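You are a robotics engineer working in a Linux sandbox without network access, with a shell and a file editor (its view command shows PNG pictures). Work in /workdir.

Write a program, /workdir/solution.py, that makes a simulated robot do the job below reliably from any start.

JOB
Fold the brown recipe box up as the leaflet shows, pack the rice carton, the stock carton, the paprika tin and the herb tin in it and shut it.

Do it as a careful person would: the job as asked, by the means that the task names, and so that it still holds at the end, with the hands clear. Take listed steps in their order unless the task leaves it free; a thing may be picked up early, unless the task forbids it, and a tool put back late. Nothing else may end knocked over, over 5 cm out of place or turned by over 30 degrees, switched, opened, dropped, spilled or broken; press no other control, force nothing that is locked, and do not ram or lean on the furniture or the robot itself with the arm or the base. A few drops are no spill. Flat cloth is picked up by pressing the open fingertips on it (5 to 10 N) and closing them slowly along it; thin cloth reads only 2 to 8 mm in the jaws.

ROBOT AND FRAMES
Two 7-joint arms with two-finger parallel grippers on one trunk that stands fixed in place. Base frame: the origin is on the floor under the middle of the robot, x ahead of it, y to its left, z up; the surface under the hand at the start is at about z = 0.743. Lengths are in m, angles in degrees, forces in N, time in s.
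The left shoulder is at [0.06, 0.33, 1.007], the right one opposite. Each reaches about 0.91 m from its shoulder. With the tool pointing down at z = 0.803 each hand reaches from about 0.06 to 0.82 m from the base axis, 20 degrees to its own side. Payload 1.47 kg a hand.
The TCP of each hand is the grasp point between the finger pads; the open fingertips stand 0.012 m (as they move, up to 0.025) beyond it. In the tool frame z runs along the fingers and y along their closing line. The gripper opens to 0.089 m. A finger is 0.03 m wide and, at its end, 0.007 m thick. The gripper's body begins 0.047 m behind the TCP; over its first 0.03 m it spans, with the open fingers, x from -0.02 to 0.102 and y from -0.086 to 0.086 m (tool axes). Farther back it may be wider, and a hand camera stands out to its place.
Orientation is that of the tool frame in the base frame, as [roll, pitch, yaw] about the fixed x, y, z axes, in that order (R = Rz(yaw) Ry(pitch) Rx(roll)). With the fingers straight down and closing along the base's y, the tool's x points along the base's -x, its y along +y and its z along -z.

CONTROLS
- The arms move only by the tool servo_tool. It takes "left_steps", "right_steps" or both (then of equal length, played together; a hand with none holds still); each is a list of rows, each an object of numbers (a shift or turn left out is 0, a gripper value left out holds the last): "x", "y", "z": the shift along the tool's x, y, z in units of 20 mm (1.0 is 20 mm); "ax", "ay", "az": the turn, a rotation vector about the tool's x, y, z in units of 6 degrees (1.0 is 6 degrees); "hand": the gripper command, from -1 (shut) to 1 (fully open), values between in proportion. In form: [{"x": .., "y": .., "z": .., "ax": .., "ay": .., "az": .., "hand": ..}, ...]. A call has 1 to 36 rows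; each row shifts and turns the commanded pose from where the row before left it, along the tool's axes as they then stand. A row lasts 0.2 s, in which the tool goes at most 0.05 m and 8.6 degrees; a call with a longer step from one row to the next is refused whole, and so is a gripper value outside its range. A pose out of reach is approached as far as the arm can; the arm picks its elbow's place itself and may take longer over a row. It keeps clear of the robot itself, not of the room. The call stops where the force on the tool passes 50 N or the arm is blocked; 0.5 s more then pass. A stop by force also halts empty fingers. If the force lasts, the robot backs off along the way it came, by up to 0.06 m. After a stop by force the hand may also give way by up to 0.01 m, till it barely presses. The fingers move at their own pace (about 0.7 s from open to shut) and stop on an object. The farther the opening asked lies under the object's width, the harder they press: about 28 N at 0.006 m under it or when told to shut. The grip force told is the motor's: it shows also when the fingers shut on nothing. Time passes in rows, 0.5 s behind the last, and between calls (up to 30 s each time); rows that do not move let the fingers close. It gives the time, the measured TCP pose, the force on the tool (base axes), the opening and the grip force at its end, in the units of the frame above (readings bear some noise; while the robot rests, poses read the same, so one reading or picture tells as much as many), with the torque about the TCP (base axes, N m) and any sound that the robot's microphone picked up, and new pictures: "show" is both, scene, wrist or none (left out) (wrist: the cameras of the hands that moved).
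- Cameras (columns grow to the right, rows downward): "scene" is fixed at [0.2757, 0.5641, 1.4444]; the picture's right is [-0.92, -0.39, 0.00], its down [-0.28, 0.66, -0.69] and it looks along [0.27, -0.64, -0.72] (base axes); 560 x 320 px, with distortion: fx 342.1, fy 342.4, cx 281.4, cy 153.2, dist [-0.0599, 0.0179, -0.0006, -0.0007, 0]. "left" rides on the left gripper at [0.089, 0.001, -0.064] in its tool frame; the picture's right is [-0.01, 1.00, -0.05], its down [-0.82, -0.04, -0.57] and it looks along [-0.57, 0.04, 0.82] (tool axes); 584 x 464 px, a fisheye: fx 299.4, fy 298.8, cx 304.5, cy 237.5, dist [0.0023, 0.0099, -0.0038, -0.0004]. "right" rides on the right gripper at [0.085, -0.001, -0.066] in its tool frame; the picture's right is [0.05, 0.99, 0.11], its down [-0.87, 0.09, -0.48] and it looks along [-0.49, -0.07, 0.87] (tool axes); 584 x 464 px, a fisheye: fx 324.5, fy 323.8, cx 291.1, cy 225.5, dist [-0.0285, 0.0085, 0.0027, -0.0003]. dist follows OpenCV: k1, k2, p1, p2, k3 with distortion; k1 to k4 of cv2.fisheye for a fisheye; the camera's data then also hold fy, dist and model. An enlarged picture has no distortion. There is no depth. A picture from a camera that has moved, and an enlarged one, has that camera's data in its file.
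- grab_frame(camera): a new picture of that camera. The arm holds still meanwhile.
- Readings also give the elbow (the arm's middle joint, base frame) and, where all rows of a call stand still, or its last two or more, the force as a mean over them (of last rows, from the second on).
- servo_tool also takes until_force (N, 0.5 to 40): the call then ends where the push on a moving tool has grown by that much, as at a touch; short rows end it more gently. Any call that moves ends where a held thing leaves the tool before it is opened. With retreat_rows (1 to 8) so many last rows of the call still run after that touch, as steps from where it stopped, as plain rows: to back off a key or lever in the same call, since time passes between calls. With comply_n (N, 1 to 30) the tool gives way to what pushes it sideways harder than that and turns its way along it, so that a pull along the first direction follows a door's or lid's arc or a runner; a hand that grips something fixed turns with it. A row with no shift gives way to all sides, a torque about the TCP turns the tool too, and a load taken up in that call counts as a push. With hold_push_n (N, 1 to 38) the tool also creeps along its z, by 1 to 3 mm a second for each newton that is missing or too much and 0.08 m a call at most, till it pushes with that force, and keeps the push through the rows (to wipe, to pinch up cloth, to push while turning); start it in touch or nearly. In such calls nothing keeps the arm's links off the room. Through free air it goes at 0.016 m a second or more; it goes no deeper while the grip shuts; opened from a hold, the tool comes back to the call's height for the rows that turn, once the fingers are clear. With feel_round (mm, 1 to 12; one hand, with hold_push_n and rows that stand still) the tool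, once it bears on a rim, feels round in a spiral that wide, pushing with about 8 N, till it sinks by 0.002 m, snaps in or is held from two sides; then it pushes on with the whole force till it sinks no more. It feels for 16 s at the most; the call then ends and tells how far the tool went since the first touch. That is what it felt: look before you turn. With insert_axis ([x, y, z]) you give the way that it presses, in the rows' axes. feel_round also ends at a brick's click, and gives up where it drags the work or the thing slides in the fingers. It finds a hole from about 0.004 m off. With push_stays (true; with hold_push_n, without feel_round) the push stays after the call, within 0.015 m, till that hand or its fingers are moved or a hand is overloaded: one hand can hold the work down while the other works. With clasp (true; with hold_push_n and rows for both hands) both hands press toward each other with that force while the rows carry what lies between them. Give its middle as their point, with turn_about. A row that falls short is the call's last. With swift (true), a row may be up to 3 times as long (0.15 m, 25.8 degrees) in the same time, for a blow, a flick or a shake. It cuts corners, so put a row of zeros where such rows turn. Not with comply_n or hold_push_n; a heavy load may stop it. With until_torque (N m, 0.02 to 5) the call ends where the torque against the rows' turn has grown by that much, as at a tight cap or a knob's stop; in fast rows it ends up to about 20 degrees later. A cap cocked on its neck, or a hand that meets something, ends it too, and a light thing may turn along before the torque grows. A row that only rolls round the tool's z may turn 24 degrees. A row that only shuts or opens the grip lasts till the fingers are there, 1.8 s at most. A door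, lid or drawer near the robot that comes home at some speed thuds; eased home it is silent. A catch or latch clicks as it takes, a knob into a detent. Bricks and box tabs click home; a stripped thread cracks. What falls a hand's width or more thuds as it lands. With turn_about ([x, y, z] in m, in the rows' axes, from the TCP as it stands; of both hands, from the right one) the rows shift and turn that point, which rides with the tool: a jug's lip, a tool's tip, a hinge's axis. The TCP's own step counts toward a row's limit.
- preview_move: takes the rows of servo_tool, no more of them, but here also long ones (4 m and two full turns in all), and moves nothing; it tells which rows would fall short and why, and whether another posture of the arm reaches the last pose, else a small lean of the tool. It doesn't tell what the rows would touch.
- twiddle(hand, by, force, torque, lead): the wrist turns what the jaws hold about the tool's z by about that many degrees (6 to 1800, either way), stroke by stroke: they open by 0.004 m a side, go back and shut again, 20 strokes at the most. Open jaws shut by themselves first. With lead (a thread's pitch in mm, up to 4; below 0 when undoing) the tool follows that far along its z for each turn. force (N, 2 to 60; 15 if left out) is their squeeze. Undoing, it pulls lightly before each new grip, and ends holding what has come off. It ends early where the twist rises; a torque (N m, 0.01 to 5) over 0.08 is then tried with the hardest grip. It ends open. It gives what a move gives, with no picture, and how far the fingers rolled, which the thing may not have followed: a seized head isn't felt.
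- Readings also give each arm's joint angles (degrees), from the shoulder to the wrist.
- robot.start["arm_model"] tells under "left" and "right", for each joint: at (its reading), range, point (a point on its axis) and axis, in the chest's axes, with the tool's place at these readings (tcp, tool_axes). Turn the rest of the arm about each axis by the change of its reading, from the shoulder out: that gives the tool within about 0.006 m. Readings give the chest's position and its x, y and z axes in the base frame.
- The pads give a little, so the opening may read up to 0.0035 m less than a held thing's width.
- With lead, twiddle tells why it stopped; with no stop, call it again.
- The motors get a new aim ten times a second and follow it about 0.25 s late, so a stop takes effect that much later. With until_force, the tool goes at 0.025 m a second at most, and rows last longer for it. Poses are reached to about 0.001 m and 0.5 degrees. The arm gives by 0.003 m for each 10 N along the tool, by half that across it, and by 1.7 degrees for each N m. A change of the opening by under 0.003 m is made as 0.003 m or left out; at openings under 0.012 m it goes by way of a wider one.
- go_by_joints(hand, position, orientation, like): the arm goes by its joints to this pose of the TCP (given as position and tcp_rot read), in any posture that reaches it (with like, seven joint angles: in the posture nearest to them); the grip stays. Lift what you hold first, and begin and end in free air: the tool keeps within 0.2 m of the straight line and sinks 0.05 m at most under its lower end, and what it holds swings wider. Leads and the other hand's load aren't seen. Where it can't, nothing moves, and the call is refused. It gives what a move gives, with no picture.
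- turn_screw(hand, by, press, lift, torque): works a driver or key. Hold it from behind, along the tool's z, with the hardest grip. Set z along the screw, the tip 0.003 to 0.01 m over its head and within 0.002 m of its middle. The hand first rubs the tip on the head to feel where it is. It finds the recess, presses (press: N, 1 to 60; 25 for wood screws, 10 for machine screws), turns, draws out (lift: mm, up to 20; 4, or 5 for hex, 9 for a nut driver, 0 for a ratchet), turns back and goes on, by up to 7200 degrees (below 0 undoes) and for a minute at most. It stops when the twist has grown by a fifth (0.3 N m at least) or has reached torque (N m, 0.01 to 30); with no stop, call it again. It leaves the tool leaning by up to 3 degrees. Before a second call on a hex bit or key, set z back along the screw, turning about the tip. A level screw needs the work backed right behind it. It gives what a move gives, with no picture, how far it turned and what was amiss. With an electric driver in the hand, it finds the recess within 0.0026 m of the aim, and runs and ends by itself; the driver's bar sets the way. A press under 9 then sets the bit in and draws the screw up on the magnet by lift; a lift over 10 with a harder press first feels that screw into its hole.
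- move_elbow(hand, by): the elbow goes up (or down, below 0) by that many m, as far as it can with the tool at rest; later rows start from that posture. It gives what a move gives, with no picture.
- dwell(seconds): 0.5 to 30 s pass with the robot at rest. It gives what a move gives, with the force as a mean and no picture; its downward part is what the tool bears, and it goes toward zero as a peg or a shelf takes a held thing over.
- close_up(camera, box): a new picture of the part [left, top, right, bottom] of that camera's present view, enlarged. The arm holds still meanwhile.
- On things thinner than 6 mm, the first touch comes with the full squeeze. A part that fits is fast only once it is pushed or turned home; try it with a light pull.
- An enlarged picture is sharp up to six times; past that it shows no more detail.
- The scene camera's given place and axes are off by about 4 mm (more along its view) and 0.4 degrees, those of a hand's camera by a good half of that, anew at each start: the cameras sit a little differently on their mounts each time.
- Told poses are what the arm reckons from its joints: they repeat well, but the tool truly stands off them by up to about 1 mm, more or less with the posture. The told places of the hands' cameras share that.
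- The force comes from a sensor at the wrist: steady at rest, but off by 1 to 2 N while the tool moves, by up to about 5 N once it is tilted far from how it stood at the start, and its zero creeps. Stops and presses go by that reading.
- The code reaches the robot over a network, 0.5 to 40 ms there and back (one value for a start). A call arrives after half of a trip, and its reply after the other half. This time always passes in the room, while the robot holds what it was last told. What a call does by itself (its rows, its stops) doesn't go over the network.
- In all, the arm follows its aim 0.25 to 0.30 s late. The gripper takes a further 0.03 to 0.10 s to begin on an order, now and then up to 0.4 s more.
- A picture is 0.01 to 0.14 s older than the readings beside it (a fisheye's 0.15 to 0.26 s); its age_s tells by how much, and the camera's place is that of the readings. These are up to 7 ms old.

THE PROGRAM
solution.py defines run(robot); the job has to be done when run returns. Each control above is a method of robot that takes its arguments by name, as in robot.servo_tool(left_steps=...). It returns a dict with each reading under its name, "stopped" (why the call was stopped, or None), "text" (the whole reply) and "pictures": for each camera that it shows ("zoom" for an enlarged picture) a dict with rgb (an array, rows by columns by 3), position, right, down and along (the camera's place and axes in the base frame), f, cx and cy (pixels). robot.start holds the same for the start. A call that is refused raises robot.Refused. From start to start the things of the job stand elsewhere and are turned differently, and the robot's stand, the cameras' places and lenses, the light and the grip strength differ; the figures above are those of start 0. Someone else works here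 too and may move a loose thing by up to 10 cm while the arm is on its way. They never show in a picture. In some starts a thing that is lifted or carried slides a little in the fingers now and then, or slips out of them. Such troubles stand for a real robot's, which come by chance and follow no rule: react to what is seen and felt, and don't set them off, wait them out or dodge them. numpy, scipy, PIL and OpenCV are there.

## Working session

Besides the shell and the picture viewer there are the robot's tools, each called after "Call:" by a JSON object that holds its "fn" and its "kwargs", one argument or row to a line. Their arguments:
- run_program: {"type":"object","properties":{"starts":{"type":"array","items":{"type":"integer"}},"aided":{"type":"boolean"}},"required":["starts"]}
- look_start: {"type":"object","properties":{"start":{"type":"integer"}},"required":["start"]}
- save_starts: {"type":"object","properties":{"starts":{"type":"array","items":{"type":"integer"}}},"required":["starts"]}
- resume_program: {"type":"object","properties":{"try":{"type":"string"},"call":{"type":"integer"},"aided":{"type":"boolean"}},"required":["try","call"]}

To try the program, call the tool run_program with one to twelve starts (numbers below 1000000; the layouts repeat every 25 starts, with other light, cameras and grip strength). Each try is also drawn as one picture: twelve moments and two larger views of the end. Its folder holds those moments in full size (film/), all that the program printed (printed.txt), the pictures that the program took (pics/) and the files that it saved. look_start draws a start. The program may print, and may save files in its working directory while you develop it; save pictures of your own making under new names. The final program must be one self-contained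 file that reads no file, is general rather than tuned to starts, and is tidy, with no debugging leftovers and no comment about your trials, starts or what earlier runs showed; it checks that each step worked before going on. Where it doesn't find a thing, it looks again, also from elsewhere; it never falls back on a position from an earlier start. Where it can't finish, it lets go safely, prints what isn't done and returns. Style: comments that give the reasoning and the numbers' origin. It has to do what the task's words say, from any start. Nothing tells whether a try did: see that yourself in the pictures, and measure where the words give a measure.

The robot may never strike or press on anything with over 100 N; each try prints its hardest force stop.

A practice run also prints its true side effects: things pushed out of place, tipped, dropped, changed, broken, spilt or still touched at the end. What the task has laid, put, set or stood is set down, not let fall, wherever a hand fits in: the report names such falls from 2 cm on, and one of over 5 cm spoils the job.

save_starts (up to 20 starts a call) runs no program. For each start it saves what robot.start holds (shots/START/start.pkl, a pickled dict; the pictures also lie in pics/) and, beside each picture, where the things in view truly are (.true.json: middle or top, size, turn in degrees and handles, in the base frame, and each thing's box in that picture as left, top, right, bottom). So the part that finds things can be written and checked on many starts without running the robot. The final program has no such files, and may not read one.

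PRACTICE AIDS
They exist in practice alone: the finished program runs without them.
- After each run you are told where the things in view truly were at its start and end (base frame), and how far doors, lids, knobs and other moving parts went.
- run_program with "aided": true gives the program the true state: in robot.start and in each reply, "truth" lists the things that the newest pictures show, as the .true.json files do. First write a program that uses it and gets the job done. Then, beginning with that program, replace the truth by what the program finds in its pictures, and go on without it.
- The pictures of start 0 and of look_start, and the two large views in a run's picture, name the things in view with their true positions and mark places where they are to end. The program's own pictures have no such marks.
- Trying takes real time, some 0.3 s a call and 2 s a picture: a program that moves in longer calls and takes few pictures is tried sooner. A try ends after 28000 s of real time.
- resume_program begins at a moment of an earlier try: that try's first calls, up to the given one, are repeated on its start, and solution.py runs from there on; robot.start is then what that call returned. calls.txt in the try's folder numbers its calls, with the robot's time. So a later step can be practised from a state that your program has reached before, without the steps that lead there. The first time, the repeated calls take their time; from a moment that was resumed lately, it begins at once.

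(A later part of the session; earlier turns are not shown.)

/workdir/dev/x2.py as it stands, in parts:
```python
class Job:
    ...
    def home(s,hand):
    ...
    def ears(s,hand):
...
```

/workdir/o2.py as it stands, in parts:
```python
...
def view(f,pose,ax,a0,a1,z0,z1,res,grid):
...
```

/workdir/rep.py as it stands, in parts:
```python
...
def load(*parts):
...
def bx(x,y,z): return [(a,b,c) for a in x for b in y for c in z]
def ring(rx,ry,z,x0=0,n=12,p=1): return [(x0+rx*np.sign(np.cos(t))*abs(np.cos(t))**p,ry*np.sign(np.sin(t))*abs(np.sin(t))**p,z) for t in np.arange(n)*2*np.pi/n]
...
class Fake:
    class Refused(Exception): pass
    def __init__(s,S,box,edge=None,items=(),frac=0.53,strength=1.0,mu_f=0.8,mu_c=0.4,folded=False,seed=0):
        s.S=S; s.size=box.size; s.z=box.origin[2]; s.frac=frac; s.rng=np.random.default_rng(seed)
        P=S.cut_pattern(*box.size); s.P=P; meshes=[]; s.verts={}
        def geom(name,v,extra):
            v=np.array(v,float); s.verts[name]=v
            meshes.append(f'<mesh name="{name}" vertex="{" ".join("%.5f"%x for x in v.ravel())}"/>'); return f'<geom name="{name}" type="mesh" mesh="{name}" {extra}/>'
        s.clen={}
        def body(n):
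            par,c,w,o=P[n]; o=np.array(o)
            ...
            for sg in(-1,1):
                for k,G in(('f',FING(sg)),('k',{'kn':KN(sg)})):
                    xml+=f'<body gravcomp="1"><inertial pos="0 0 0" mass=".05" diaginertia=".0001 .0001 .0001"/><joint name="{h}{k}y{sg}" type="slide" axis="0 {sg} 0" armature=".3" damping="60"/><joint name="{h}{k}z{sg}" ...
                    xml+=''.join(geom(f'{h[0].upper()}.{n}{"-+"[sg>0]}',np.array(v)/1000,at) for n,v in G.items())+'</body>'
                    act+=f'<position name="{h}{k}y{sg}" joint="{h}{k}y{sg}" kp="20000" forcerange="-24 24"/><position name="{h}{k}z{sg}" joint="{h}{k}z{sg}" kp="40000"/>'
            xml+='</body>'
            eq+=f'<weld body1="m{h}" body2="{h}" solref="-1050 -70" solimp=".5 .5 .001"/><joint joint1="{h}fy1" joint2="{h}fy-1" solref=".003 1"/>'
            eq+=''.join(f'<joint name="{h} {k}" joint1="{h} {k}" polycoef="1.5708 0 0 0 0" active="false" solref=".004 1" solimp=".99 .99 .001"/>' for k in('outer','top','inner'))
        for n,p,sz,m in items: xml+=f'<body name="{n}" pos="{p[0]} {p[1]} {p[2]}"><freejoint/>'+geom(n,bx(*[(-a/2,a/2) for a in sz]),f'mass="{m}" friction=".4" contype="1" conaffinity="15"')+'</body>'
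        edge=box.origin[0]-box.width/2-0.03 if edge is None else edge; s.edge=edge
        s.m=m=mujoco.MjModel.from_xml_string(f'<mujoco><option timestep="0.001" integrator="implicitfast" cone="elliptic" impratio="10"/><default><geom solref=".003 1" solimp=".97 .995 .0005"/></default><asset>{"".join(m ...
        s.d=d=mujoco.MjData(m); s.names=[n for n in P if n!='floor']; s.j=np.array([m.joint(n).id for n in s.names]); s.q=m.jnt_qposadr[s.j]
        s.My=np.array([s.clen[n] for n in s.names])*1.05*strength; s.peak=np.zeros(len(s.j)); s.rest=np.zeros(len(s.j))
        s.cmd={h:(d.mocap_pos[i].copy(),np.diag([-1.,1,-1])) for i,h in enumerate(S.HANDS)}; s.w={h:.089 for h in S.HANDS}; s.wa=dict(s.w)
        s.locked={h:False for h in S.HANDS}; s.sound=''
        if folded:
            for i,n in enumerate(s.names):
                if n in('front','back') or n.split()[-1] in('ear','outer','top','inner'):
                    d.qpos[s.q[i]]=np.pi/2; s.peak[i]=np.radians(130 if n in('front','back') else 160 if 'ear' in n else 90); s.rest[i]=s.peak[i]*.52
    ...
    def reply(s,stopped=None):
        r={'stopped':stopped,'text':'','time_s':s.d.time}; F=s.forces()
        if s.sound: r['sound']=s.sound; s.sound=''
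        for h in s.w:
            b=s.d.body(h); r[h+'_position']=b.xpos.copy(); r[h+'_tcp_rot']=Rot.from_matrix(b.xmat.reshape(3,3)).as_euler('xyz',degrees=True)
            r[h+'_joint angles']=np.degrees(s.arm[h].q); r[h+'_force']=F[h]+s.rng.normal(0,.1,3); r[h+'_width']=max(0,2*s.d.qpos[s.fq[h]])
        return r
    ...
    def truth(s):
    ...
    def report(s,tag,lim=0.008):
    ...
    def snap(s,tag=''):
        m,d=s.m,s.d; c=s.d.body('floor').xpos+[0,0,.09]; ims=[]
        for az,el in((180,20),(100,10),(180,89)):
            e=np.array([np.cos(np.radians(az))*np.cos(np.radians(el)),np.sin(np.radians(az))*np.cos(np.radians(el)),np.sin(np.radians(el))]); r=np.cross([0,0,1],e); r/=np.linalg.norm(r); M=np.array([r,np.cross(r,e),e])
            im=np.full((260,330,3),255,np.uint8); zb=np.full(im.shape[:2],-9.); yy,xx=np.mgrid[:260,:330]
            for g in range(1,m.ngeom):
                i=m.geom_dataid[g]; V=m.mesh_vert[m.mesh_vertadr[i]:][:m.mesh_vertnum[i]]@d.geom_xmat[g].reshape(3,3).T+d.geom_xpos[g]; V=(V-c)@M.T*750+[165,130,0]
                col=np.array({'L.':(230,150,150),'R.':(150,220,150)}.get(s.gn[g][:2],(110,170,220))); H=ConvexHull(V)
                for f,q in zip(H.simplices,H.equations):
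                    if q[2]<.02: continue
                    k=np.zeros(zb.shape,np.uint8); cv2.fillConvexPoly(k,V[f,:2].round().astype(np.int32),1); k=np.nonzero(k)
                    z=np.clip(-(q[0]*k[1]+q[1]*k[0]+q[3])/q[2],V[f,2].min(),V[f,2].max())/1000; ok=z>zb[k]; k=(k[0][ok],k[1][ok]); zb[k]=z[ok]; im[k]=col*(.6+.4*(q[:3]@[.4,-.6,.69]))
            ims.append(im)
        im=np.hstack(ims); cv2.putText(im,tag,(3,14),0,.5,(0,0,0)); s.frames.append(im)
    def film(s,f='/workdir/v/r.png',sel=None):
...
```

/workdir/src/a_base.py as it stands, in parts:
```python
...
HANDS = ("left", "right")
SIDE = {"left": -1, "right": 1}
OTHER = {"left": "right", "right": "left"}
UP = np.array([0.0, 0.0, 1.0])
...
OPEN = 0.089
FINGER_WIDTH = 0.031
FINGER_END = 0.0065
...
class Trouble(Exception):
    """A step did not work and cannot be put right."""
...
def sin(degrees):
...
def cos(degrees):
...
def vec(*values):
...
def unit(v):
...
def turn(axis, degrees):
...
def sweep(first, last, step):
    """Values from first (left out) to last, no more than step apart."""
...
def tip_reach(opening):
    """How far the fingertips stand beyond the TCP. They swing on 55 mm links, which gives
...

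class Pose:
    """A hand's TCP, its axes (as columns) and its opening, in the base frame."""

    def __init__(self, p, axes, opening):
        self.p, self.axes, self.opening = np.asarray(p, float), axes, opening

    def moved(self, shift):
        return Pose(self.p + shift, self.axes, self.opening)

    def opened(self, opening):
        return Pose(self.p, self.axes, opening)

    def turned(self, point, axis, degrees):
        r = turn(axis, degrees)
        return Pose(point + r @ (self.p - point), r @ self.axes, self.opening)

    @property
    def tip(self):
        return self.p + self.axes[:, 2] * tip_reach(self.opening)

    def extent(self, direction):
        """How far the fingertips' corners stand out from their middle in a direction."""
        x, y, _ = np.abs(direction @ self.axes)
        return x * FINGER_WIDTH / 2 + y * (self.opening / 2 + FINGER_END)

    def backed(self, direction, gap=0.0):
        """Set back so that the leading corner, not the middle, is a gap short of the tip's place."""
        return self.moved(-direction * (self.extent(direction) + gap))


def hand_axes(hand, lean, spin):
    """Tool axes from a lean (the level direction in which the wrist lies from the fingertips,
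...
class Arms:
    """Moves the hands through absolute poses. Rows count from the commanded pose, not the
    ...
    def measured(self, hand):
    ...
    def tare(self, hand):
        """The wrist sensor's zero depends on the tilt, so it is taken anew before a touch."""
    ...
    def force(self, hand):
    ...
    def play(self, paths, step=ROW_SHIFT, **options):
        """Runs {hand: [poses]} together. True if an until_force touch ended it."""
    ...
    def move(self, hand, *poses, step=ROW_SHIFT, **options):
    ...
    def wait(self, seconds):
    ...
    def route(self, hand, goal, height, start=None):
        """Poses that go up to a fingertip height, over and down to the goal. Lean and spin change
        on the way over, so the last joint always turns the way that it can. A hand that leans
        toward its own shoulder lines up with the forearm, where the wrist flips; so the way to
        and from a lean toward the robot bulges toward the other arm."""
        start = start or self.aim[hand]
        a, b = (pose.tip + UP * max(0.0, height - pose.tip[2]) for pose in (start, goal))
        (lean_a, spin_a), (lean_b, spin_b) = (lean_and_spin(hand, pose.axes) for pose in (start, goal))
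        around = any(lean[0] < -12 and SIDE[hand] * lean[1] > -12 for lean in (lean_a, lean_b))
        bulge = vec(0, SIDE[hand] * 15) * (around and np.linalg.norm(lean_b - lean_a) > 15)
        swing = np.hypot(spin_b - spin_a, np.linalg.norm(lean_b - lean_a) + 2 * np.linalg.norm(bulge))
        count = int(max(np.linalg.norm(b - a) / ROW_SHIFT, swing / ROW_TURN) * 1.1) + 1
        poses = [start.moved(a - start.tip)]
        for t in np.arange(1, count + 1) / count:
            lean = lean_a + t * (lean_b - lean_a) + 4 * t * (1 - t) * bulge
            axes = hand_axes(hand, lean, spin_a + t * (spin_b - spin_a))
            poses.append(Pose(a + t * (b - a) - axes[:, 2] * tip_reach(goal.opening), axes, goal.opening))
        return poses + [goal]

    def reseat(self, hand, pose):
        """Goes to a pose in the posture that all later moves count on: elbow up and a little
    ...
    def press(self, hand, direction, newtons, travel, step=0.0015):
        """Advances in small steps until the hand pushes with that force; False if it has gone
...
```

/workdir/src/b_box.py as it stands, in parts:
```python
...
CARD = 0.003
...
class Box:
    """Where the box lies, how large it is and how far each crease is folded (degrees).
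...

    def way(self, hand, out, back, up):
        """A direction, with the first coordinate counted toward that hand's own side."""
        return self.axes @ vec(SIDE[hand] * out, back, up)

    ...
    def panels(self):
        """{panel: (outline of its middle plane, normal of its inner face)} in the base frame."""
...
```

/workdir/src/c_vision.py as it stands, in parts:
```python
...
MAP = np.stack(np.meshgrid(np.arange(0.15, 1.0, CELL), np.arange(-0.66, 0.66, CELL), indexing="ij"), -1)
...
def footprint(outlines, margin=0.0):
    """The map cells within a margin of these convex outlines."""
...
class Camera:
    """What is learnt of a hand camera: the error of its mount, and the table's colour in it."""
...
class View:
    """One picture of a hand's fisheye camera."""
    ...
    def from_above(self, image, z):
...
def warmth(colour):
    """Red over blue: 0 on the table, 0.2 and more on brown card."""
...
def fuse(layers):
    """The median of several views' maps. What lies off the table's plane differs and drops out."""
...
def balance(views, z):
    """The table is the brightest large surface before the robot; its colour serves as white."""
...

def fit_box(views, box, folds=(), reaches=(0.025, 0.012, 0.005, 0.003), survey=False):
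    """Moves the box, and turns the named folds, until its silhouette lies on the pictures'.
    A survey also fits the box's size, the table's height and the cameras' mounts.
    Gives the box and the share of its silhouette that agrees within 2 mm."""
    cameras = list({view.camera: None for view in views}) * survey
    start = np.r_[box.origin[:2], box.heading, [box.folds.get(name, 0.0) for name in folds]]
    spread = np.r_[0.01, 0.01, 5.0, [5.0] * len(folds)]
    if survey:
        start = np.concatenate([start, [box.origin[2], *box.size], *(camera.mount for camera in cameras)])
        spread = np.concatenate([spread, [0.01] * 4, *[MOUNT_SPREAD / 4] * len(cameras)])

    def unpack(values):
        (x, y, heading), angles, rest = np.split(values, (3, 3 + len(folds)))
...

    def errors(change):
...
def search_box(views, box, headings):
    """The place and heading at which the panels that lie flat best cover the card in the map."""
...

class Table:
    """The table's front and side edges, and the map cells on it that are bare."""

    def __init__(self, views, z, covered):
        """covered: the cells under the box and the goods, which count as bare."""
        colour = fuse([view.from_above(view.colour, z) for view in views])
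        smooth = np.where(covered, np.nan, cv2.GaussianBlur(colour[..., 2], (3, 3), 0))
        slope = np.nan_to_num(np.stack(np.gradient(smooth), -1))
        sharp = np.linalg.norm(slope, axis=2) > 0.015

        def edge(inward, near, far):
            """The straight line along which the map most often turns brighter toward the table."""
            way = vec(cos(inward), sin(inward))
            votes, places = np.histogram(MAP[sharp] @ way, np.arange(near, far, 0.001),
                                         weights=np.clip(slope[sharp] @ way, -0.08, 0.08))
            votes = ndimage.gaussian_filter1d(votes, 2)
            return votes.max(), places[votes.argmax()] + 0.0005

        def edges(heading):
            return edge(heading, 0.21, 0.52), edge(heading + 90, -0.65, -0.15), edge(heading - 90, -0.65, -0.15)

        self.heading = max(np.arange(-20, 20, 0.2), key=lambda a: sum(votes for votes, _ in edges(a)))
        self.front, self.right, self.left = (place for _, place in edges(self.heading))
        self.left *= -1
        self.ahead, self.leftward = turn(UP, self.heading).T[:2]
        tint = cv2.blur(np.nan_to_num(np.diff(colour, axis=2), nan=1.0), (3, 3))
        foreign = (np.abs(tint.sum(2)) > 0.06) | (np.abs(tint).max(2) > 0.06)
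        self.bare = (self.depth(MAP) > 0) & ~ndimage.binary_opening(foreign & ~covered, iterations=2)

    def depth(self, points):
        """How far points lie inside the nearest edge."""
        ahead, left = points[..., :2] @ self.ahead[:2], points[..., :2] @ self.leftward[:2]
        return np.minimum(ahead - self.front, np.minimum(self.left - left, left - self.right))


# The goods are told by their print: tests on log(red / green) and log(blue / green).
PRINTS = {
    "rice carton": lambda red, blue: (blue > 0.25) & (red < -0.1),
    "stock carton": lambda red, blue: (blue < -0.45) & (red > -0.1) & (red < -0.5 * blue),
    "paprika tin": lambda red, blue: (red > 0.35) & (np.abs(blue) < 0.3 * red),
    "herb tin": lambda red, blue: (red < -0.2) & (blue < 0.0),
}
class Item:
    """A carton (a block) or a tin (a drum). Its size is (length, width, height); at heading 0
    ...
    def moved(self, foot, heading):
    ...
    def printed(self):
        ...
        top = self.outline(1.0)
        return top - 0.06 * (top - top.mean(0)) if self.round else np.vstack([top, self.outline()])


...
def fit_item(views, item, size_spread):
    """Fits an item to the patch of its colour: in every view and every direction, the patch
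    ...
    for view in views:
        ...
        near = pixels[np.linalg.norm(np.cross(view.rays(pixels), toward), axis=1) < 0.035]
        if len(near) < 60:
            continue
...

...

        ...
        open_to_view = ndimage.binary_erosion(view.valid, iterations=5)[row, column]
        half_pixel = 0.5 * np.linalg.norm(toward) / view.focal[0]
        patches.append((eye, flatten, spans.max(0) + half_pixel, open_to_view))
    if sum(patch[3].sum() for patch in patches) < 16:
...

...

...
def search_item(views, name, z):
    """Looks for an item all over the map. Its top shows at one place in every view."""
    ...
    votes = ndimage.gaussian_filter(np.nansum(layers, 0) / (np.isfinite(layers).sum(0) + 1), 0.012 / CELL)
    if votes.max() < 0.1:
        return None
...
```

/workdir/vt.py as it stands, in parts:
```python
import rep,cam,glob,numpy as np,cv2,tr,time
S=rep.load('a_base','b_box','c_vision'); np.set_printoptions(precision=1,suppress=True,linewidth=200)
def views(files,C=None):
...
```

View /workdir/v/a.png

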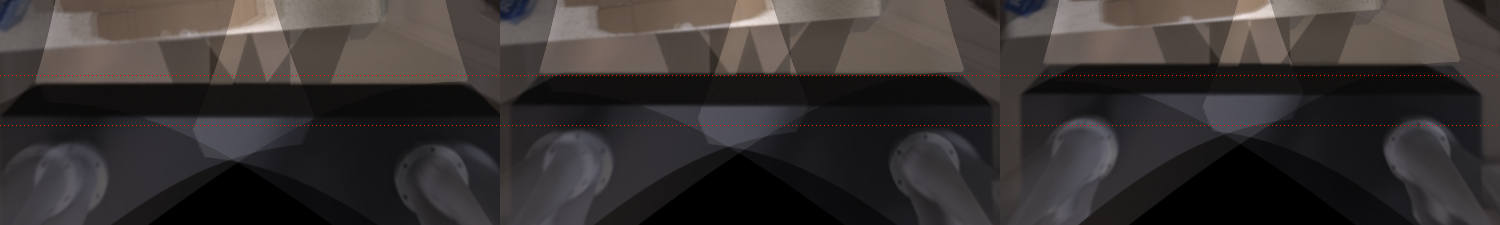

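```bash
cd /workdir
head -30 runs/023_start24/printed.txt | cut -c1-170; echo; cat runs/041_start24/printed.txt | cut -c1-130 | head -60
```

```text
[17.9, -14.4, -8.5, 131.3, -2.4, 63.1, -79.2] [0.4501, 0.2702, 0.9703]
[18.7, -14.7, -9.2, 131.6, -2.5, 62.9, -79.1] [0.4496, -0.2701, 0.9704]
slid [495.   -1.  738.5] 0.0 target [485.5   0.  738.5]
13 seesaw r [  29.1 -137.4  -10.4] F [ 0.8 -0.   4.1] w 0.0
[14 t=20] seesaw fw=-5 [([0.484, -0.002, 0.783], -90.0, 24)]
21 hold r [ 29.8 -31.   13. ] F [10.2 -7.3 32.9] w 0.0
[22 t=30] hold llw=15 fw=1 rfe=1 row=1 lid=9 bw=21 [([0.493, -0.003, 0.74], -91.0, 0)]
23 138 l [-106.1  -29.4  111.7] F [0.6 4.6 2.1] w 0.0
[24 t=34] 138 llw=12 fw=1 lid=4 bw=134 rfe=1 [([0.494, -0.003, 0.74], -92.0, 0)]
26 held l [-106.6  -29.9  111.5] F [-0.4  3.5  2.3] w 0.0
28 held l [-107.   -30.3  111.5] F [-1.1  2.8  2.6] w 0.0
30 held l [-107.2  -30.4  111.4] F [-1.6  2.5  2.9] w 0.0
32 held l [-107.7  -30.2  111.5] F [-1.8  2.3  3. ] w 0.0
34 held l [-107.8  -30.2  111.5] F [-2.   2.4  3. ] w 0.0
36 held l [-107.9  -30.2  111.5] F [-2.1  2.3  3.1] w 0.0
[38 t=128] back fw=1 llw=4 rfe=1 bw=76 lbe=-1 rbe=-1 [([0.495, -0.001, 0.74], -91.0, 0)]
55 edge r [  57.7 -126.9  -33.1] F [ 0.6 -1.5  0. ] w 0.0
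off [ 4.7 -0.1  0. ]
56 20 r [  58.2 -127.1   -9. ] F [ 1.  -2.7 -2.6] w 0.0
[57 t=149] 20 fw=12 lbe=-1 rfe=1 bw=75 llw=3 lid=1 [([0.499, -0.005, 0.74], -89.0, 0)]
58 60 r [  57.7 -104.5   33. ] F [ 1.5 -3.6 -2. ] w 0.0
[59 t=151] 60 fw=49 lbe=-1 bw=75 rfe=1 llw=3 lid=1 [([0.504, -0.006, 0.74], -87.0, 0)]
60 110 r [ 54.4 -62.2  44.5] F [ 0.4 -3.8  2.8] w 0.0
[61 t=153] 110 fw=93 lbe=-1 rfe=1 bw=74 llw=3 [([0.506, -0.006, 0.74], -86.0, 0)]
62 134 r [ 53.8 -44.1  34.8] F [-0.9 -3.1  2.7] w 0.0
[63 t=154] 134 fw=118 rfe=1 lbe=-1 bw=74 llw=3 [([0.506, -0.006, 0.74], -86.0, 0)]
67 held r [ 54.  -43.8  34.7] F [-0.8 -2.4  2.6] w 0.0
[69 t=186] rest fw=69 lbe=-1 bw=74 rfe=1 llw=3 lid=1 [([0.506, -0.006, 0.74], -86.0, 0)]
74 held r [ 55.1 -44.2  33.2] F [-0.3 -1.8  2.9] w 0.0
[76 t=221] rest fw=70 lbe=-1 bw=74 rfe=1 llw=3 lid=1 [([0.506, -0.006, 0.74], -86.0, 0)]

[3 t=0] before lbe=84 lfe=90 llw=3 bw=74 fw=71 rfe=90 [([0.511, -0.004, 0.74], -85.0, 0)]
5 clamp l [-100.2   -0.8   17.3] F [-0.2 -0.3  0.4] w 2.7
6 z l [-98.1   1.    3.1] F [-1.8 -4.7 15.8] w 3.2
[7 t=393] clamp lbe=91 lfe=91 bw=87 fw=84 llw=3 rfe=90 [([0.512, -0.005, 0.74], -85.0, 0)]
[11 t=398] lifted lbe=91 lfe=92 low=1 bw=87 fw=84 llw=3 [([0.512, -0.005, 0.768], -85.0, 4)]
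14 set l [-98.    0.8   3.1] F [-2.  -2.5  8.7] w 3.2
15 up r [117.9  -0.1  99.6] F [ 0.7 -0.5  0.3] w 0.0
16 80 r [62.5 -0.6 75.8] F [ 1.4 -0.4  2. ] w 0.0
18 105 r [88.6 -0.2 57.2] F [-0.2 -0.7  3.6] w 59.6
[19 t=412] 105 rwt=79 riw=25 lbe=91 lfe=91 row=90 rfe=90 rbe=90 [([0.513, -0.006, 0.74], -85.0, 0)]
20 160 r [91.8  0.5 13.6] F [1.7 0.4 3.9] w 29.1
[21 t=415] 160 riw=78 row=90 rwt=81 lbe=91 rbe=90 rfe=90 lfe=91 bw=87 [([0.513, -0.006, 0.74], -85.0, 0)]
22 180 r [101.1  -0.8  13.6] F [ 2.2  0.3 -0.1] w 10.8
23 shut r [101.6  -1.2  14.2] F [ 2.4  0.3 -0.1] w 9.2
[24 t=417] shut riw=110 row=90 rwt=70 lbe=91 rfe=90 rbe=90 lfe=91 bw=87 [([0.513, -0.006, 0.741], -86.0, 0)]

[34 t=429] lifted riw=110 row=90 rwt=70 rfe=90 rbe=90 fw=84 bw=86 [([0.512, -0.003, 0.766], -85.0, 4)]
38 set r [99.   0.1 13.1] F [ 1.  -1.8  9.4] w 9.2
39 up l [-118.5   -0.1   99.9] F [-0.5 -0.7 -0.6] w 0.0
40 80 l [-61.7  -0.5  76.5] F [-0.9 -0.9  1.2] w 0.0
42 105 l [-88.3  -0.2  57. ] F [ 0.4 -0.5  1.9] w 59.2
[43 t=445] 105 riw=109 row=90 lwt=88 liw=17 rwt=72 rfe=90 rbe=90 low=88 lfe=91 lbe=89 llw=3 [([0.514, -0.002, 0.74], -85.0, 0)]
44 160 l [-92.7   1.1  15.1] F [-2.7  0.4  4.6] w 27.6
[45 t=447] 160 riw=108 row=90 liw=65 low=90 lwt=94 rwt=72 rfe=90 rbe=90 lbe=90 lfe=92 bw=86 [([0.514, -0.003, 0.74], -85.0, 0)]
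46 180 l [-99.3  -0.4  15.8] F [1.4 1.4 0.8] w 16.8
47 shut l [-102.3   -0.2   15.9] F [-3.1 -1.1  3.5] w 9.6
[48 t=450] shut riw=108 row=90 liw=109 low=90 lwt=71 rwt=72 rfe=90 lbe=90 lfe=90 rbe=90 llw=3 [([0.514, -0.002, 0.74], -85.0, 0)]

   # 60 ['heard: click, click'] ['heard'] [43.6, 18.1, -16.4, 119.0, 7.5, 43.9, -152.5] [27.8, 25.0, -1.6, 118.4, 0.8, 36.2, -159.
62 seat l [-94.2   0.4  64.8] F [-3.5 -8.2 22.3] w 0.0
[63 t=466] seat riw=108 row=90 lwt=94 rwt=72 rfe=90 rbe=90 liw=86 low=90 lbe=90 lfe=90 llw=3 [([0.514, -0.002, 0.74], -85.0, 0)]
click, click
[65 t=467] seated riw=108 row=90 rwt=72 rfe=90 rbe=90 lwt=93 liw=86 low=90 llw=3 lfe=90 lbe=90 [([0.514, -0.002, 0.74], -85.0, 0)]
   # 73 ['heard: click, click'] ['heard'] [46.2, 16.5, -19.3, 118.5, 7.6, 46.4, -152.7] [26.6, 19.0, 0.0, 116.6, 0.2, 44.2, -158.7
75 seat r [94.1  0.9 64.8] F [ 0.3 -7.  21.4] w 0.0
[76 t=479] seat rwt=87 lwt=93 riw=93 row=90 rbe=90 rfe=90 liw=86 low=90 llw=3 lbe=90 lfe=90 [([0.513, -0.003, 0.74], -85.0, 0)]
click, clickclick, click
[78 t=481] seated lwt=93 rwt=87 riw=92 liw=86 low=90 row=90 llw=3 lbe=90 rbe=90 lfe=90 [([0.513, -0.004, 0.74], -85.0, 0)]
[80 t=484] end llw=3 rwt=87 lwt=93 rfe=90 row=90 low=90 lfe=90 riw=92 liw=86 lbe=90 [([0.513, -0.004, 0.74], -85.0, 0)]
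```

```bash
cd /workdir && python - <<'E'
import re
s=open('src/c_vision.py').read()
a=s.index('class Table:'); b=s.index('# The goods are told')
s=s[:a]+'''class Table:
    """The clear part of the table: its front and side edges and the foot of the leaflet's board,
    each as (direction toward the inside, place along that direction)."""

    def __init__(self, views, z, covered):
        """covered: the map cells of the box and the goods, whose edges are not the table's."""
        colour = cv2.GaussianBlur(fuse([view.from_above(view.colour, z) for view in views]), (3, 3), 0)
        colour[covered] = np.nan
        bare = cv2.blur(np.float32(np.abs(np.diff(colour, axis=2)).max(2) < 0.06), (5, 5)) > 0.25

        def edge_finder(image):
            """Finds the straight line along which the image most often rises toward the inside."""
            slope = np.nan_to_num(np.stack(np.gradient(image), -1))
            sharp = bare & (np.linalg.norm(slope, axis=2) > 0.015)

            def edge(inward, near, far):
                way = vec(cos(inward), sin(inward))
                votes, places = np.histogram(MAP[sharp] @ way, np.arange(near, far, 0.001),
                                             weights=np.clip(slope[sharp] @ way, -0.08, 0.08))
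                votes = ndimage.gaussian_filter1d(votes, 2)
                return votes.max(), inward, places[votes.argmax()] + 0.0005
            return edge

        # The table is brighter than the floor and the cupboards, and warmer than white paper.
        rim, foot = edge_finder(colour[..., 2]), edge_finder(2 * np.minimum(warmth(colour), 0.02))
        edges = max(((rim(a, 0.21, 0.52), rim(a + 90, -0.55, -0.2), rim(a - 90, -0.55, -0.2))
                     for a in np.arange(-20, 20, 0.2)), key=lambda found: sum(edge[0] for edge in found))
        _, self.heading, self.front = edges[0]
        leaflet = max(foot(self.heading + a, -self.front - 0.7, -self.front - 0.44) for a in range(168, 193))
        self.edges = [(vec(cos(inward), sin(inward)), place) for _, inward, place in (*edges, leaflet)]

    def depth(self, points, edges=slice(None)):
        """How far points lie inside the nearest of these edges."""
        return np.min([points[..., :2] @ way - place for way, place in self.edges[edges]], axis=0)


'''+s[b:]
s=s.replace("if len(near) < 60:","if len(near) < 25:")
s=s.replace('''        half_pixel = 0.5 * np.linalg.norm(toward) / view.focal[0]
        patches.append((eye, flatten, spans.max(0) + half_pixel, open_to_view))''','''        # Blur washes out the patch's outermost pixel.
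        patches.append((eye, flatten, spans.max(0) + np.linalg.norm(toward) / view.focal[0], open_to_view))''')
s=s.replace("top - 0.06 * (top","top - 0.045 * (top")
s=s.replace("if votes.max() < 0.1:","if votes.max() < 0.04:")
s=s.replace("0.003), survey=False):","0.003), height_doubt=None):").replace('''    A survey also fits the box's size, the table's height and the cameras' mounts.
''','''    With a height_doubt (m), its size, the table's height and the cameras' mounts are fitted too.
''').replace("    cameras = list({","    survey = height_doubt is not None\n    cameras = list({").replace("[0.01] * 4, *[MOUNT","[height_doubt, 0.01, 0.01, 0.01], *[MOUNT")
open('src/c_vision.py','w').write(s)
s=open('src/a_base.py').read()
s=s.replace('''        return poses + [goal]
''','''        # Stops act 0.25 s late; at 12 mm a row a knock on the way down stays well under 100 N.
        return poses + [goal.moved(UP * z) for z in sweep(b[2] - goal.tip[2], 0, 0.012)]
''')
s=s.replace('''class Pose:''','''def finger_thickness(height):
    """From the pad's face to the finger's back, at a height above its tip (measured on the gripper)."""
    return np.interp(height, (0.040, 0.045, 0.050, 0.058), (0.013, 0.017, 0.023, 0.033))


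class Pose:''')
open('src/a_base.py','w').write(s)
s=open('src/b_box.py').read()
s=s.replace('''    def way(self''','''    def moved(self, origin, heading):
        return Box(origin, heading, self.size, self.folds)

    def way(self''')
s=s.rstrip()+'''

    def outlines(self):
        return [outline for outline, _ in self.panels().values()]


'''
open('src/b_box.py','w').write(s)
E
cat > src/d_bench.py <<'E'
# ---------------------------------------------------------------- the bench

WALLS = ("front", "back", "lid")


class Bench:
    """The arms and cameras, and all that is known of the table, the box and the goods."""

    def __init__(self, robot):
        self.robot, self.arms = robot, Arms(robot)
        self.cameras = {hand: Camera() for hand in HANDS}
        self.table, self.items, self.packed = None, {}, []
        # A middling mailer box on a surface at the stated height; the survey replaces all of it.
        self.box = Box((0.5, 0.0, 0.743), 0.0, (0.21, 0.136, 0.062))

    @property
    def level(self):
        return self.box.origin[2]

    def go(self, goals, height=0.1):
        """Takes hands to poses by way of a height above the table."""
        self.arms.play({hand: self.arms.route(hand, goal, self.level + height) for hand, goal in goals.items()})
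        for hand in goals:
            self.arms.tare(hand)

    def hover(self, hand, out, back, lean, spin, up=CARD):
        """Shut fingers with their lowest corner 4 mm over a point of the box."""
        return self.box.pose(hand, self.box.at(hand, out, back, up), lean, spin).backed(-UP, 0.004)

    def press_down(self, hand, newtons, travel):
        if not self.arms.press(hand, -UP, newtons, travel, 0.006):
            raise Trouble(f"the {hand} hand found nothing to press on")

    def views(self, hands=HANDS):
        return [View(self.robot.grab_frame(camera=hand)["pictures"][hand], self.cameras[hand]) for hand in hands]

    def overhead(self, hand, x, y, spin):
        return Pose((x, -SIDE[hand] * y, self.level + 0.32), hand_axes(hand, (0, 0), spin), 0.0)

    def scan(self):
        """Pictures of the whole table. The cameras look outward, back, inward and ahead, so
        that nothing stays hidden and the errors of their mounts show."""
        views = []
        for place in ((0.55, 0.17, 90), (0.62, 0.17, 180), (0.55, 0.2, 270), (0.4, 0.17, 20)):
            self.go({hand: self.overhead(hand, *place) for hand in HANDS}, 0.29)
            views += self.views()
        return views

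    def survey(self):
        for hand in HANDS:
            self.arms.reseat(hand, self.overhead(hand, 0.45, 0.27, 90))
        for _ in range(3):
            views = self.scan()
            balance(views, self.level)
            self.box, share = fit_box(views, search_box(views, self.box, range(-180, 180, 5)), height_doubt=0.01)
            if share > 0.5:
                break
        else:
            raise Trouble("the flat box is not to be seen")
        self.feel_level()
        self.box, _ = fit_box(views, self.box, reaches=(0.005, 0.003), height_doubt=1e-5)
        for name in PRINTS:
            self.items[name] = search_item(views, name, self.level) or self.search(name)
        covered = footprint(self.box.outlines(), 0.008) | footprint([i.outline() for i in self.items.values()], 0.025)
        self.table = Table(views, self.level, covered)

    def feel_level(self):
        """A touch on the flat card gives the table's height to half a millimetre."""
        hand = "left" if self.box.origin[1] > 0 else "right"
        tip = self.box.at(hand, 0, 0.02, 0.015)
        self.go({hand: Pose(tip + UP * tip_reach(0.0), hand_axes(hand, (0, 0), 20), 0.0),
                 OTHER[hand]: self.overhead(OTHER[hand], 0.42, 0.25, 20)}, 0.05)
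        if not self.arms.move(hand, self.arms.aim[hand].moved(-UP * 0.025), step=0.002, until_force=3):
            raise Trouble("the table is not at the height that the cameras show")
        self.box.origin[2] = self.arms.measured(hand).tip[2] - CARD + 0.0003
        self.arms.shift(hand, UP * 0.05)

    def search(self, name):
        for _ in range(2):
            item = search_item(self.scan(), name, self.level)
            if item:
                return item
        raise Trouble(f"the {name} is not to be seen")

    def lookout(self, hand, spin):
        """The pose that puts the camera over the box's front corner on the hand's side. From
        there the walls stand out against the table; at spin 270 the lid is in view as well."""
        pose = self.box.pose(hand, self.box.at(hand, 0.21 if spin else 0.14, -0.09 if spin else -0.12, 0.17), spin=spin)
        return pose.moved(-0.088 * pose.axes[:, 0])

    def look(self, hands=HANDS, folds=(), spin=270):
        """Finds the box anew, with free hands."""
        self.go({hand: self.lookout(hand, spin) for hand in hands}, 0.11)
        return self.locate(hands, folds)

    def locate(self, hands, folds=()):
        """Fits the box where it should be. If it is not there, it is looked for all over the
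        pictures, and then from other places."""
        views = self.views(hands)
        box, share = fit_box(views, self.box, folds)
        for again in (False, True):
            if share > 0.6 or (again and (share > 0.4 or len(hands) < 2)):
                break
            views = self.scan() if again else views
            guess = search_box(views, self.box, self.box.heading + np.arange(-40, 41, 5))
            box, share = max((box, share), fit_box(views, guess, folds), key=lambda fit: fit[1])
        if share < 0.3:
            raise Trouble("the box does not look as it should")
        self.box = box
        return box


E
cat > src/e_goods.py <<'E'
# ---------------------------------------------------------------- moving the goods

def reach_left(hand, pose):
    """How much farther the arm could stretch. By the arm's model the wrist joint lies 0.247 m
    behind the TCP and 0.076 m off the tool's axis, and comes 0.637 m from the shoulder."""
    wrist = pose.p - 0.247 * pose.axes[:, 2] - vec(0.06, -SIDE[hand] * 0.33, 1.007)
    along = wrist @ pose.axes[:, 2]
    return 0.637 - np.hypot(along, np.linalg.norm(wrist - along * pose.axes[:, 2]) - 0.076)


class Grasp:
    """How a hand holds an item: across its width, with the fingertips a depth below its top and
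    a shift behind its middle, and leaning backward (against the item's heading)."""

    def __init__(self, hand, depth, lean=0.0, shift=0.0):
        self.hand, self.depth, self.lean, self.shift = hand, depth, lean, shift

    def spin(self, item):
        return (-SIDE[self.hand] * item.heading + 45) % 360 - 45

    def pose(self, item, opening):
        """The TCP is the same for every opening, so opening and shutting do not drag the item."""
        ahead = vec(cos(item.heading), sin(item.heading), 0)
        axes = hand_axes(self.hand, -self.lean * ahead, self.spin(item))
        low = max(item.size[2] - self.depth, 0.005 + FINGER_WIDTH / 2 * abs(sin(self.lean)))
        return Pose(item.foot + UP * low - self.shift * ahead - axes[:, 2] * tip_reach(item.size[1]), axes, opening)

    def possible(self, item):
        return -15 <= self.spin(item) <= 290 and reach_left(self.hand, self.pose(item, 0.0)) > 0.008

    def facing(self, item):
        """The item with the one of its equal headings that suits this grasp best, or None."""
        headings = np.arange(0, 360, 15) if item.round else item.heading + np.array([0, 180])
        options = [other for other in (item.moved(item.foot, a) for a in headings) if self.possible(other)]
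        return min(options, key=lambda other: abs(self.spin(other) - 20), default=None)


def nearer_hand(point):
    return "left" if point[1] > 0 else "right"


def any_grasp(item):
    """The most upright grasp that reaches the item; leaning toward the robot adds reach."""
    for lean in (0, 12, -12, 24, -24, 36, -36, 48, -48):
        grasp = Grasp(nearer_hand(item.foot), 0.02, lean)
        if grasp.facing(item):
            return grasp
    raise Trouble(f"the {item.name} is out of reach")


def make_room(bench, hand):
    """The pose in which the other hand waits, clear of all that this one does with the goods."""
    other = OTHER[hand]
    return {other: Pose((0.4, -SIDE[other] * 0.33, bench.level + 0.22), hand_axes(other, (0, 0), 10), 0.0)}


def pick(bench, name, grasp):
    """Takes an item, after a last look from right above it. False if it has been moved or was
    not caught; bench.items then holds what is known of its place."""
    arms, hand, item = bench.arms, grasp.hand, grasp.facing(bench.items[name])
    wide = min(OPEN, item.size[1] + 0.028)
    bench.go({hand: grasp.pose(item, wide).moved(UP * 0.07), **make_room(bench, hand)}, 0.11)
    views = bench.views([hand])
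    seen = fit_item(views, item, 0.001) or search_item(views, name, bench.level)
    bench.items[name] = seen or bench.search(name)
    if not seen or np.linalg.norm(seen.foot - item.foot) > 0.02:
        return False
    item = seen.moved(seen.foot, item.heading + (0 if item.round else wrap(seen.heading - item.heading, 180)))
    if not grasp.possible(item):
        return False
    around = grasp.pose(item, wide)
    arms.move(hand, around.moved(UP * 0.045), around.moved(UP * (grasp.depth + 0.008)), step=0.012)
    if not arms.move(hand, around, until_force=6):
        # 5 mm under the width is a firm hold short of the full squeeze.
        arms.move(hand, around.opened(item.size[1] - 0.005))
        if holding(arms, hand):
            bench.items[name] = item
            return True
        arms.move(hand, around)
    arms.shift(hand, UP * 0.06)
    return False


def holding(arms, hand):
    return arms.reply[hand + "_grasp_force"] > 5 and arms.measured(hand).opening > arms.aim[hand].opening + 0.0008


def carry(bench, grasp, goal, path):
    """Carries the held item along a path, lowers it until it bears on its support and lets go.
    False if it slipped out, or if something is in the way and it was put back."""
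    arms, hand, item = bench.arms, grasp.hand, bench.items[goal.name]
    taken, shut = arms.aim[hand], arms.aim[hand].opening
    arms.carrying = True
    try:
        arms.move(hand, *path, step=0.025)
    except Trouble:
        if holding(arms, hand):
            raise
    arrived = False
    if holding(arms, hand):
        down = grasp.pose(goal, shut)
        arms.move(hand, down.moved(-UP * 0.004), until_force=3)
        arrived = holding(arms, hand) and arms.measured(hand).p[2] < down.p[2] + 0.016
        if holding(arms, hand) and not arrived:
            arms.move(hand, *path[::-1], step=0.025)
            arms.move(hand, taken.moved(-UP * 0.004), until_force=3)
    arms.carrying = False
    arms.move(hand, arms.aim[hand].opened(item.size[1] + 0.005))
    arms.shift(hand, UP * 0.03, step=0.008)
    bench.items[goal.name] = goal if arrived else item
    return arrived


def set_aside(bench, name, taboo):
    """Moves an item to the nearest spot that is clear of the taboo cells and that an upright
    hand reaches with ease. It is carried low, so that a slip would do no harm."""
    for _ in range(6):
        item = bench.items[name]
        grasp = any_grasp(item)
        goal = free_spot(bench, grasp, item, taboo)
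        if pick(bench, name, grasp):
            start, end = bench.arms.aim[grasp.hand], grasp.pose(goal, bench.arms.aim[grasp.hand].opening)
            path = bench.arms.route(grasp.hand, end.moved(UP * 0.015), start.tip[2] + 0.042)
            if carry(bench, grasp, goal, path):
                return
    raise Trouble(f"the {name} could not be moved aside")


def with_fingers(item):
    """Outlines of an item and of the room that the opened fingers need beside it."""
    fingers = Item("fingers", item.foot, item.heading, (FINGER_WIDTH, item.size[1] + 0.054, 0.0))
    return [item.outline(), fingers.outline()]


def free_spot(bench, grasp, item, taboo):
    others = [other for other in bench.items.values() if other.name != item.name]
    for_item = taboo | (bench.table.depth(MAP) < 0.012) | footprint(sum(map(with_fingers, others), []), 0.004)
    for_fingers = footprint([other.outline() for other in others], 0.004)
    middle, best = MAP[len(MAP) // 2, MAP.shape[1] // 2], (np.inf, None)
    for heading in bench.table.heading + np.arange(0, 360, 45):
        body, fingers = with_fingers(item.moved((*middle, bench.level), heading))
        clash = sum(cv2.filter2D(np.float32(cells_used), -1, np.float32(footprint([outline])))
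                    for cells_used, outline in ((for_item, body), (for_fingers, fingers)))
        spots = MAP[clash < 0.5]
        costs = np.linalg.norm(spots - item.foot[:2], axis=1)
        for index in np.argsort(costs):
            goal = item.moved((*spots[index], bench.level), heading)
            cost = costs[index] + abs(grasp.spin(goal) - 20) / 9000
            if cost > best[0]:
                break
            if grasp.possible(goal) and reach_left(grasp.hand, Grasp(grasp.hand, 0.02).pose(goal, 0.0)) > 0.014:
                best = cost, goal
                break
    if not best[1]:
        raise Trouble(f"there is no free spot for the {item.name}")
    return best[1]


def shove(bench, hand, name, to_left):
    """Pushes a packed item sideways along the floor with the flat of the shut fingers."""
    arms, item = bench.arms, bench.items[name]
    way = -bench.box.axes[:, 0] * np.sign(to_left)
    # The rib on the finger's back begins 9 mm up, so 15 mm below the top it is the rib that pushes.
    behind = item.foot + UP * (item.size[2] - 0.015) - way * (item.size[1] / 2 + finger_thickness(0.0))
    touching = bench.box.pose(hand, behind, (0, -12) if item.round else (0, 0))
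    ready = touching.moved(-way * 0.004)
    arms.move(hand, ready.moved(UP * 0.03))
    if not arms.move(hand, ready, until_force=5):
        arms.move(hand, touching.moved(way * abs(to_left)), ready.moved(way * abs(to_left)), step=0.004)
        bench.items[name] = item.moved(item.foot + way * abs(to_left), item.heading)
    arms.shift(hand, UP * 0.03)


def berth(bench, name):
    """Where an item is set down in the box, how far it is then pushed to the left, and the depth
    of the grasp. The stock goes along one side wall, the tins beside it against the front and
    the back, the rice along the other side. Fingers need more room than the goods, so the first
    three are set down with room to spare and then pushed up close. The rice comes last: one
    finger goes between the tins. 13 mm stay free at the sides and 7 mm in front for the lid's flaps."""
    box, item = bench.box, bench.items[name]
    stock, rice = bench.items["stock carton"], bench.items["rice carton"]
    side, wall = nearer_hand(stock.foot - box.origin), box.length / 2 - 0.0085
    tin = max(other.size[1] for other in bench.items.values() if other.round)

    def finger_room(goods, depth):
        return finger_thickness(box.height - goods.size[2] + depth) + 0.004

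    spare = 2 * wall - 0.013 - stock.size[1] - tin - rice.size[1] - 0.004
    rice_depth = next((d for d in (0.018, 0.016, 0.014, 0.012) if finger_room(rice, d) < spare - 0.003), 0.010)
    gap = max(0.0, spare - finger_room(rice, rice_depth)) / 4
    if item is rice:
        depth, back = rice_depth, 0.002
        first = last = -wall + finger_room(rice, depth) + gap + rice.size[1] / 2
    elif item is stock:
        depth, back = 0.013, 0.002
        last = wall - 0.013 - gap - stock.size[1] / 2
        first = min(last, wall - finger_room(stock, depth) - 0.004 - stock.size[1] / 2)
    else:
        depth, room = 0.015, (box.width - item.size[1] - CARD) / 2
        back = 0.007 - room if any(bench.items[other].round for other in bench.packed) else room - 0.004
        last = wall - 0.013 - 2 * gap - stock.size[1] - 0.001 - tin / 2
        first = min(last, last + gap - 0.018)
    return item.moved(box.at(side, first, back, CARD), box.heading), SIDE[side] * (first - last), depth


def pack_item(bench, name):
    for _ in range(8):
        hand = nearer_hand(bench.items[name].foot - bench.box.origin)
        bench.go(make_room(bench, hand))
        bench.look([hand], spin=0)
        # The microphone sticks out 57 mm toward the upright lid: tins are held leaning away from it.
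        grasp = Grasp(hand, berth(bench, name)[2], *((10, 0.005) if bench.items[name].round else ()))
        if not grasp.facing(bench.items[name]):
            set_aside(bench, name, footprint(bench.box.outlines(), 0.07))
        elif pick(bench, name, grasp):
            goal, to_left, _ = berth(bench, name)
            start = bench.arms.aim[hand]
            over = grasp.pose(goal, start.opening).moved(UP * (bench.box.height + 0.012))
            # The hand turns beside the box, where its camera cannot swing into the lid.
            beside = over.moved(bench.box.at(hand, bench.box.length / 2 + 0.11, -0.02, CARD) - goal.foot)
            path = bench.arms.route(hand, beside.moved(-UP * 0.03), start.tip[2] + 0.042) + [beside, over]
            if carry(bench, grasp, goal, path):
                bench.packed.append(name)
                if abs(to_left) > 0.002:
                    shove(bench, hand, name, to_left)
                return
    raise Trouble(f"the {name} could not be packed")


def pack(bench):
    for name in ("stock carton", "paprika tin", "herb tin", "rice carton"):
        pack_item(bench, name)


E
cat > src/f_fold.py <<'E'
# ---------------------------------------------------------------- laying the blank out

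# Card cannot be lifted off a table. Its front wall is slid this far over the edge, which
# leaves the floor 20 mm and more inside it.
OVERHANG = 0.038
# The pinching and holding hands have most room and reach with the box this far ahead.
WORK_X = 0.48


def work_places(bench):
    """The blank square to the table's edge and overhanging it, and the place for the later folds."""
    box, table = bench.box, bench.table
    ahead = vec(cos(table.heading), sin(table.heading), 0)
    x = (table.front + box.width / 2 + box.height - OVERHANG) / ahead[0]
    leftward = np.cross(UP, ahead)
    off_middle = (table.depth(vec(x, 0), slice(2, 3)) - table.depth(vec(x, 0), slice(1, 2))) / 2
    at_edge = vec(x, 0, bench.level) + leftward * np.clip(off_middle, -0.04, 0.04)
    return box.moved(at_edge, table.heading), box.moved(at_edge + ahead * max(0.0, WORK_X - x), table.heading)


def on_the_way(bench, goal, share):
    """The blank part of the way to a goal. It turns about the middle of its whole outline, and
    gives way toward the robot where it would touch the leaflet."""
    box = bench.box
    middle = vec(0, box.width / 2, 0)
    heading = box.heading + share * wrap(goal.heading - box.heading)
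    place = (1 - share) * (box.origin + box.axes @ middle) + share * (goal.origin + goal.axes @ middle)
    origin = place - turn(UP, heading - 90) @ middle
    room = bench.table.depth(np.vstack(box.moved(origin, heading).outlines()), slice(3, 4)).min()
    return box.moved(origin + vec(*bench.table.edges[3][0], 0) * max(0.0, 0.01 * sin(180 * share) - room), heading)


def clear_the_way(bench):
    """Sets aside the goods that the blank would sweep, or that lie where a hand comes in low:
    up to 9 cm beyond the side flaps' ends."""
    at_edge, later = work_places(bench)
    outlines = sum((on_the_way(bench, at_edge, share).outlines() for share in np.linspace(0, 1, 30)), [])
    length, width, height = later.size
    outlines.append(np.array([box.at(hand, length / 2 + out, back, 0) for box in (at_edge, later) for hand in HANDS
                              for out, back in ((2 * height + 0.08, -0.11), (2 * height + 0.08, 0.01),
                                                (2 * height + 0.01, width / 2 + 0.045), (0, width / 2 + 0.045))]))
    for name, item in list(bench.items.items()):
        if (footprint(outlines, 0.004) & footprint([item.outline()])).any():
            set_aside(bench, name, footprint(outlines, 0.012))


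def slide(bench, goal):
    """Two fingertips press on the blank, left and right of its middle, and carry it along:
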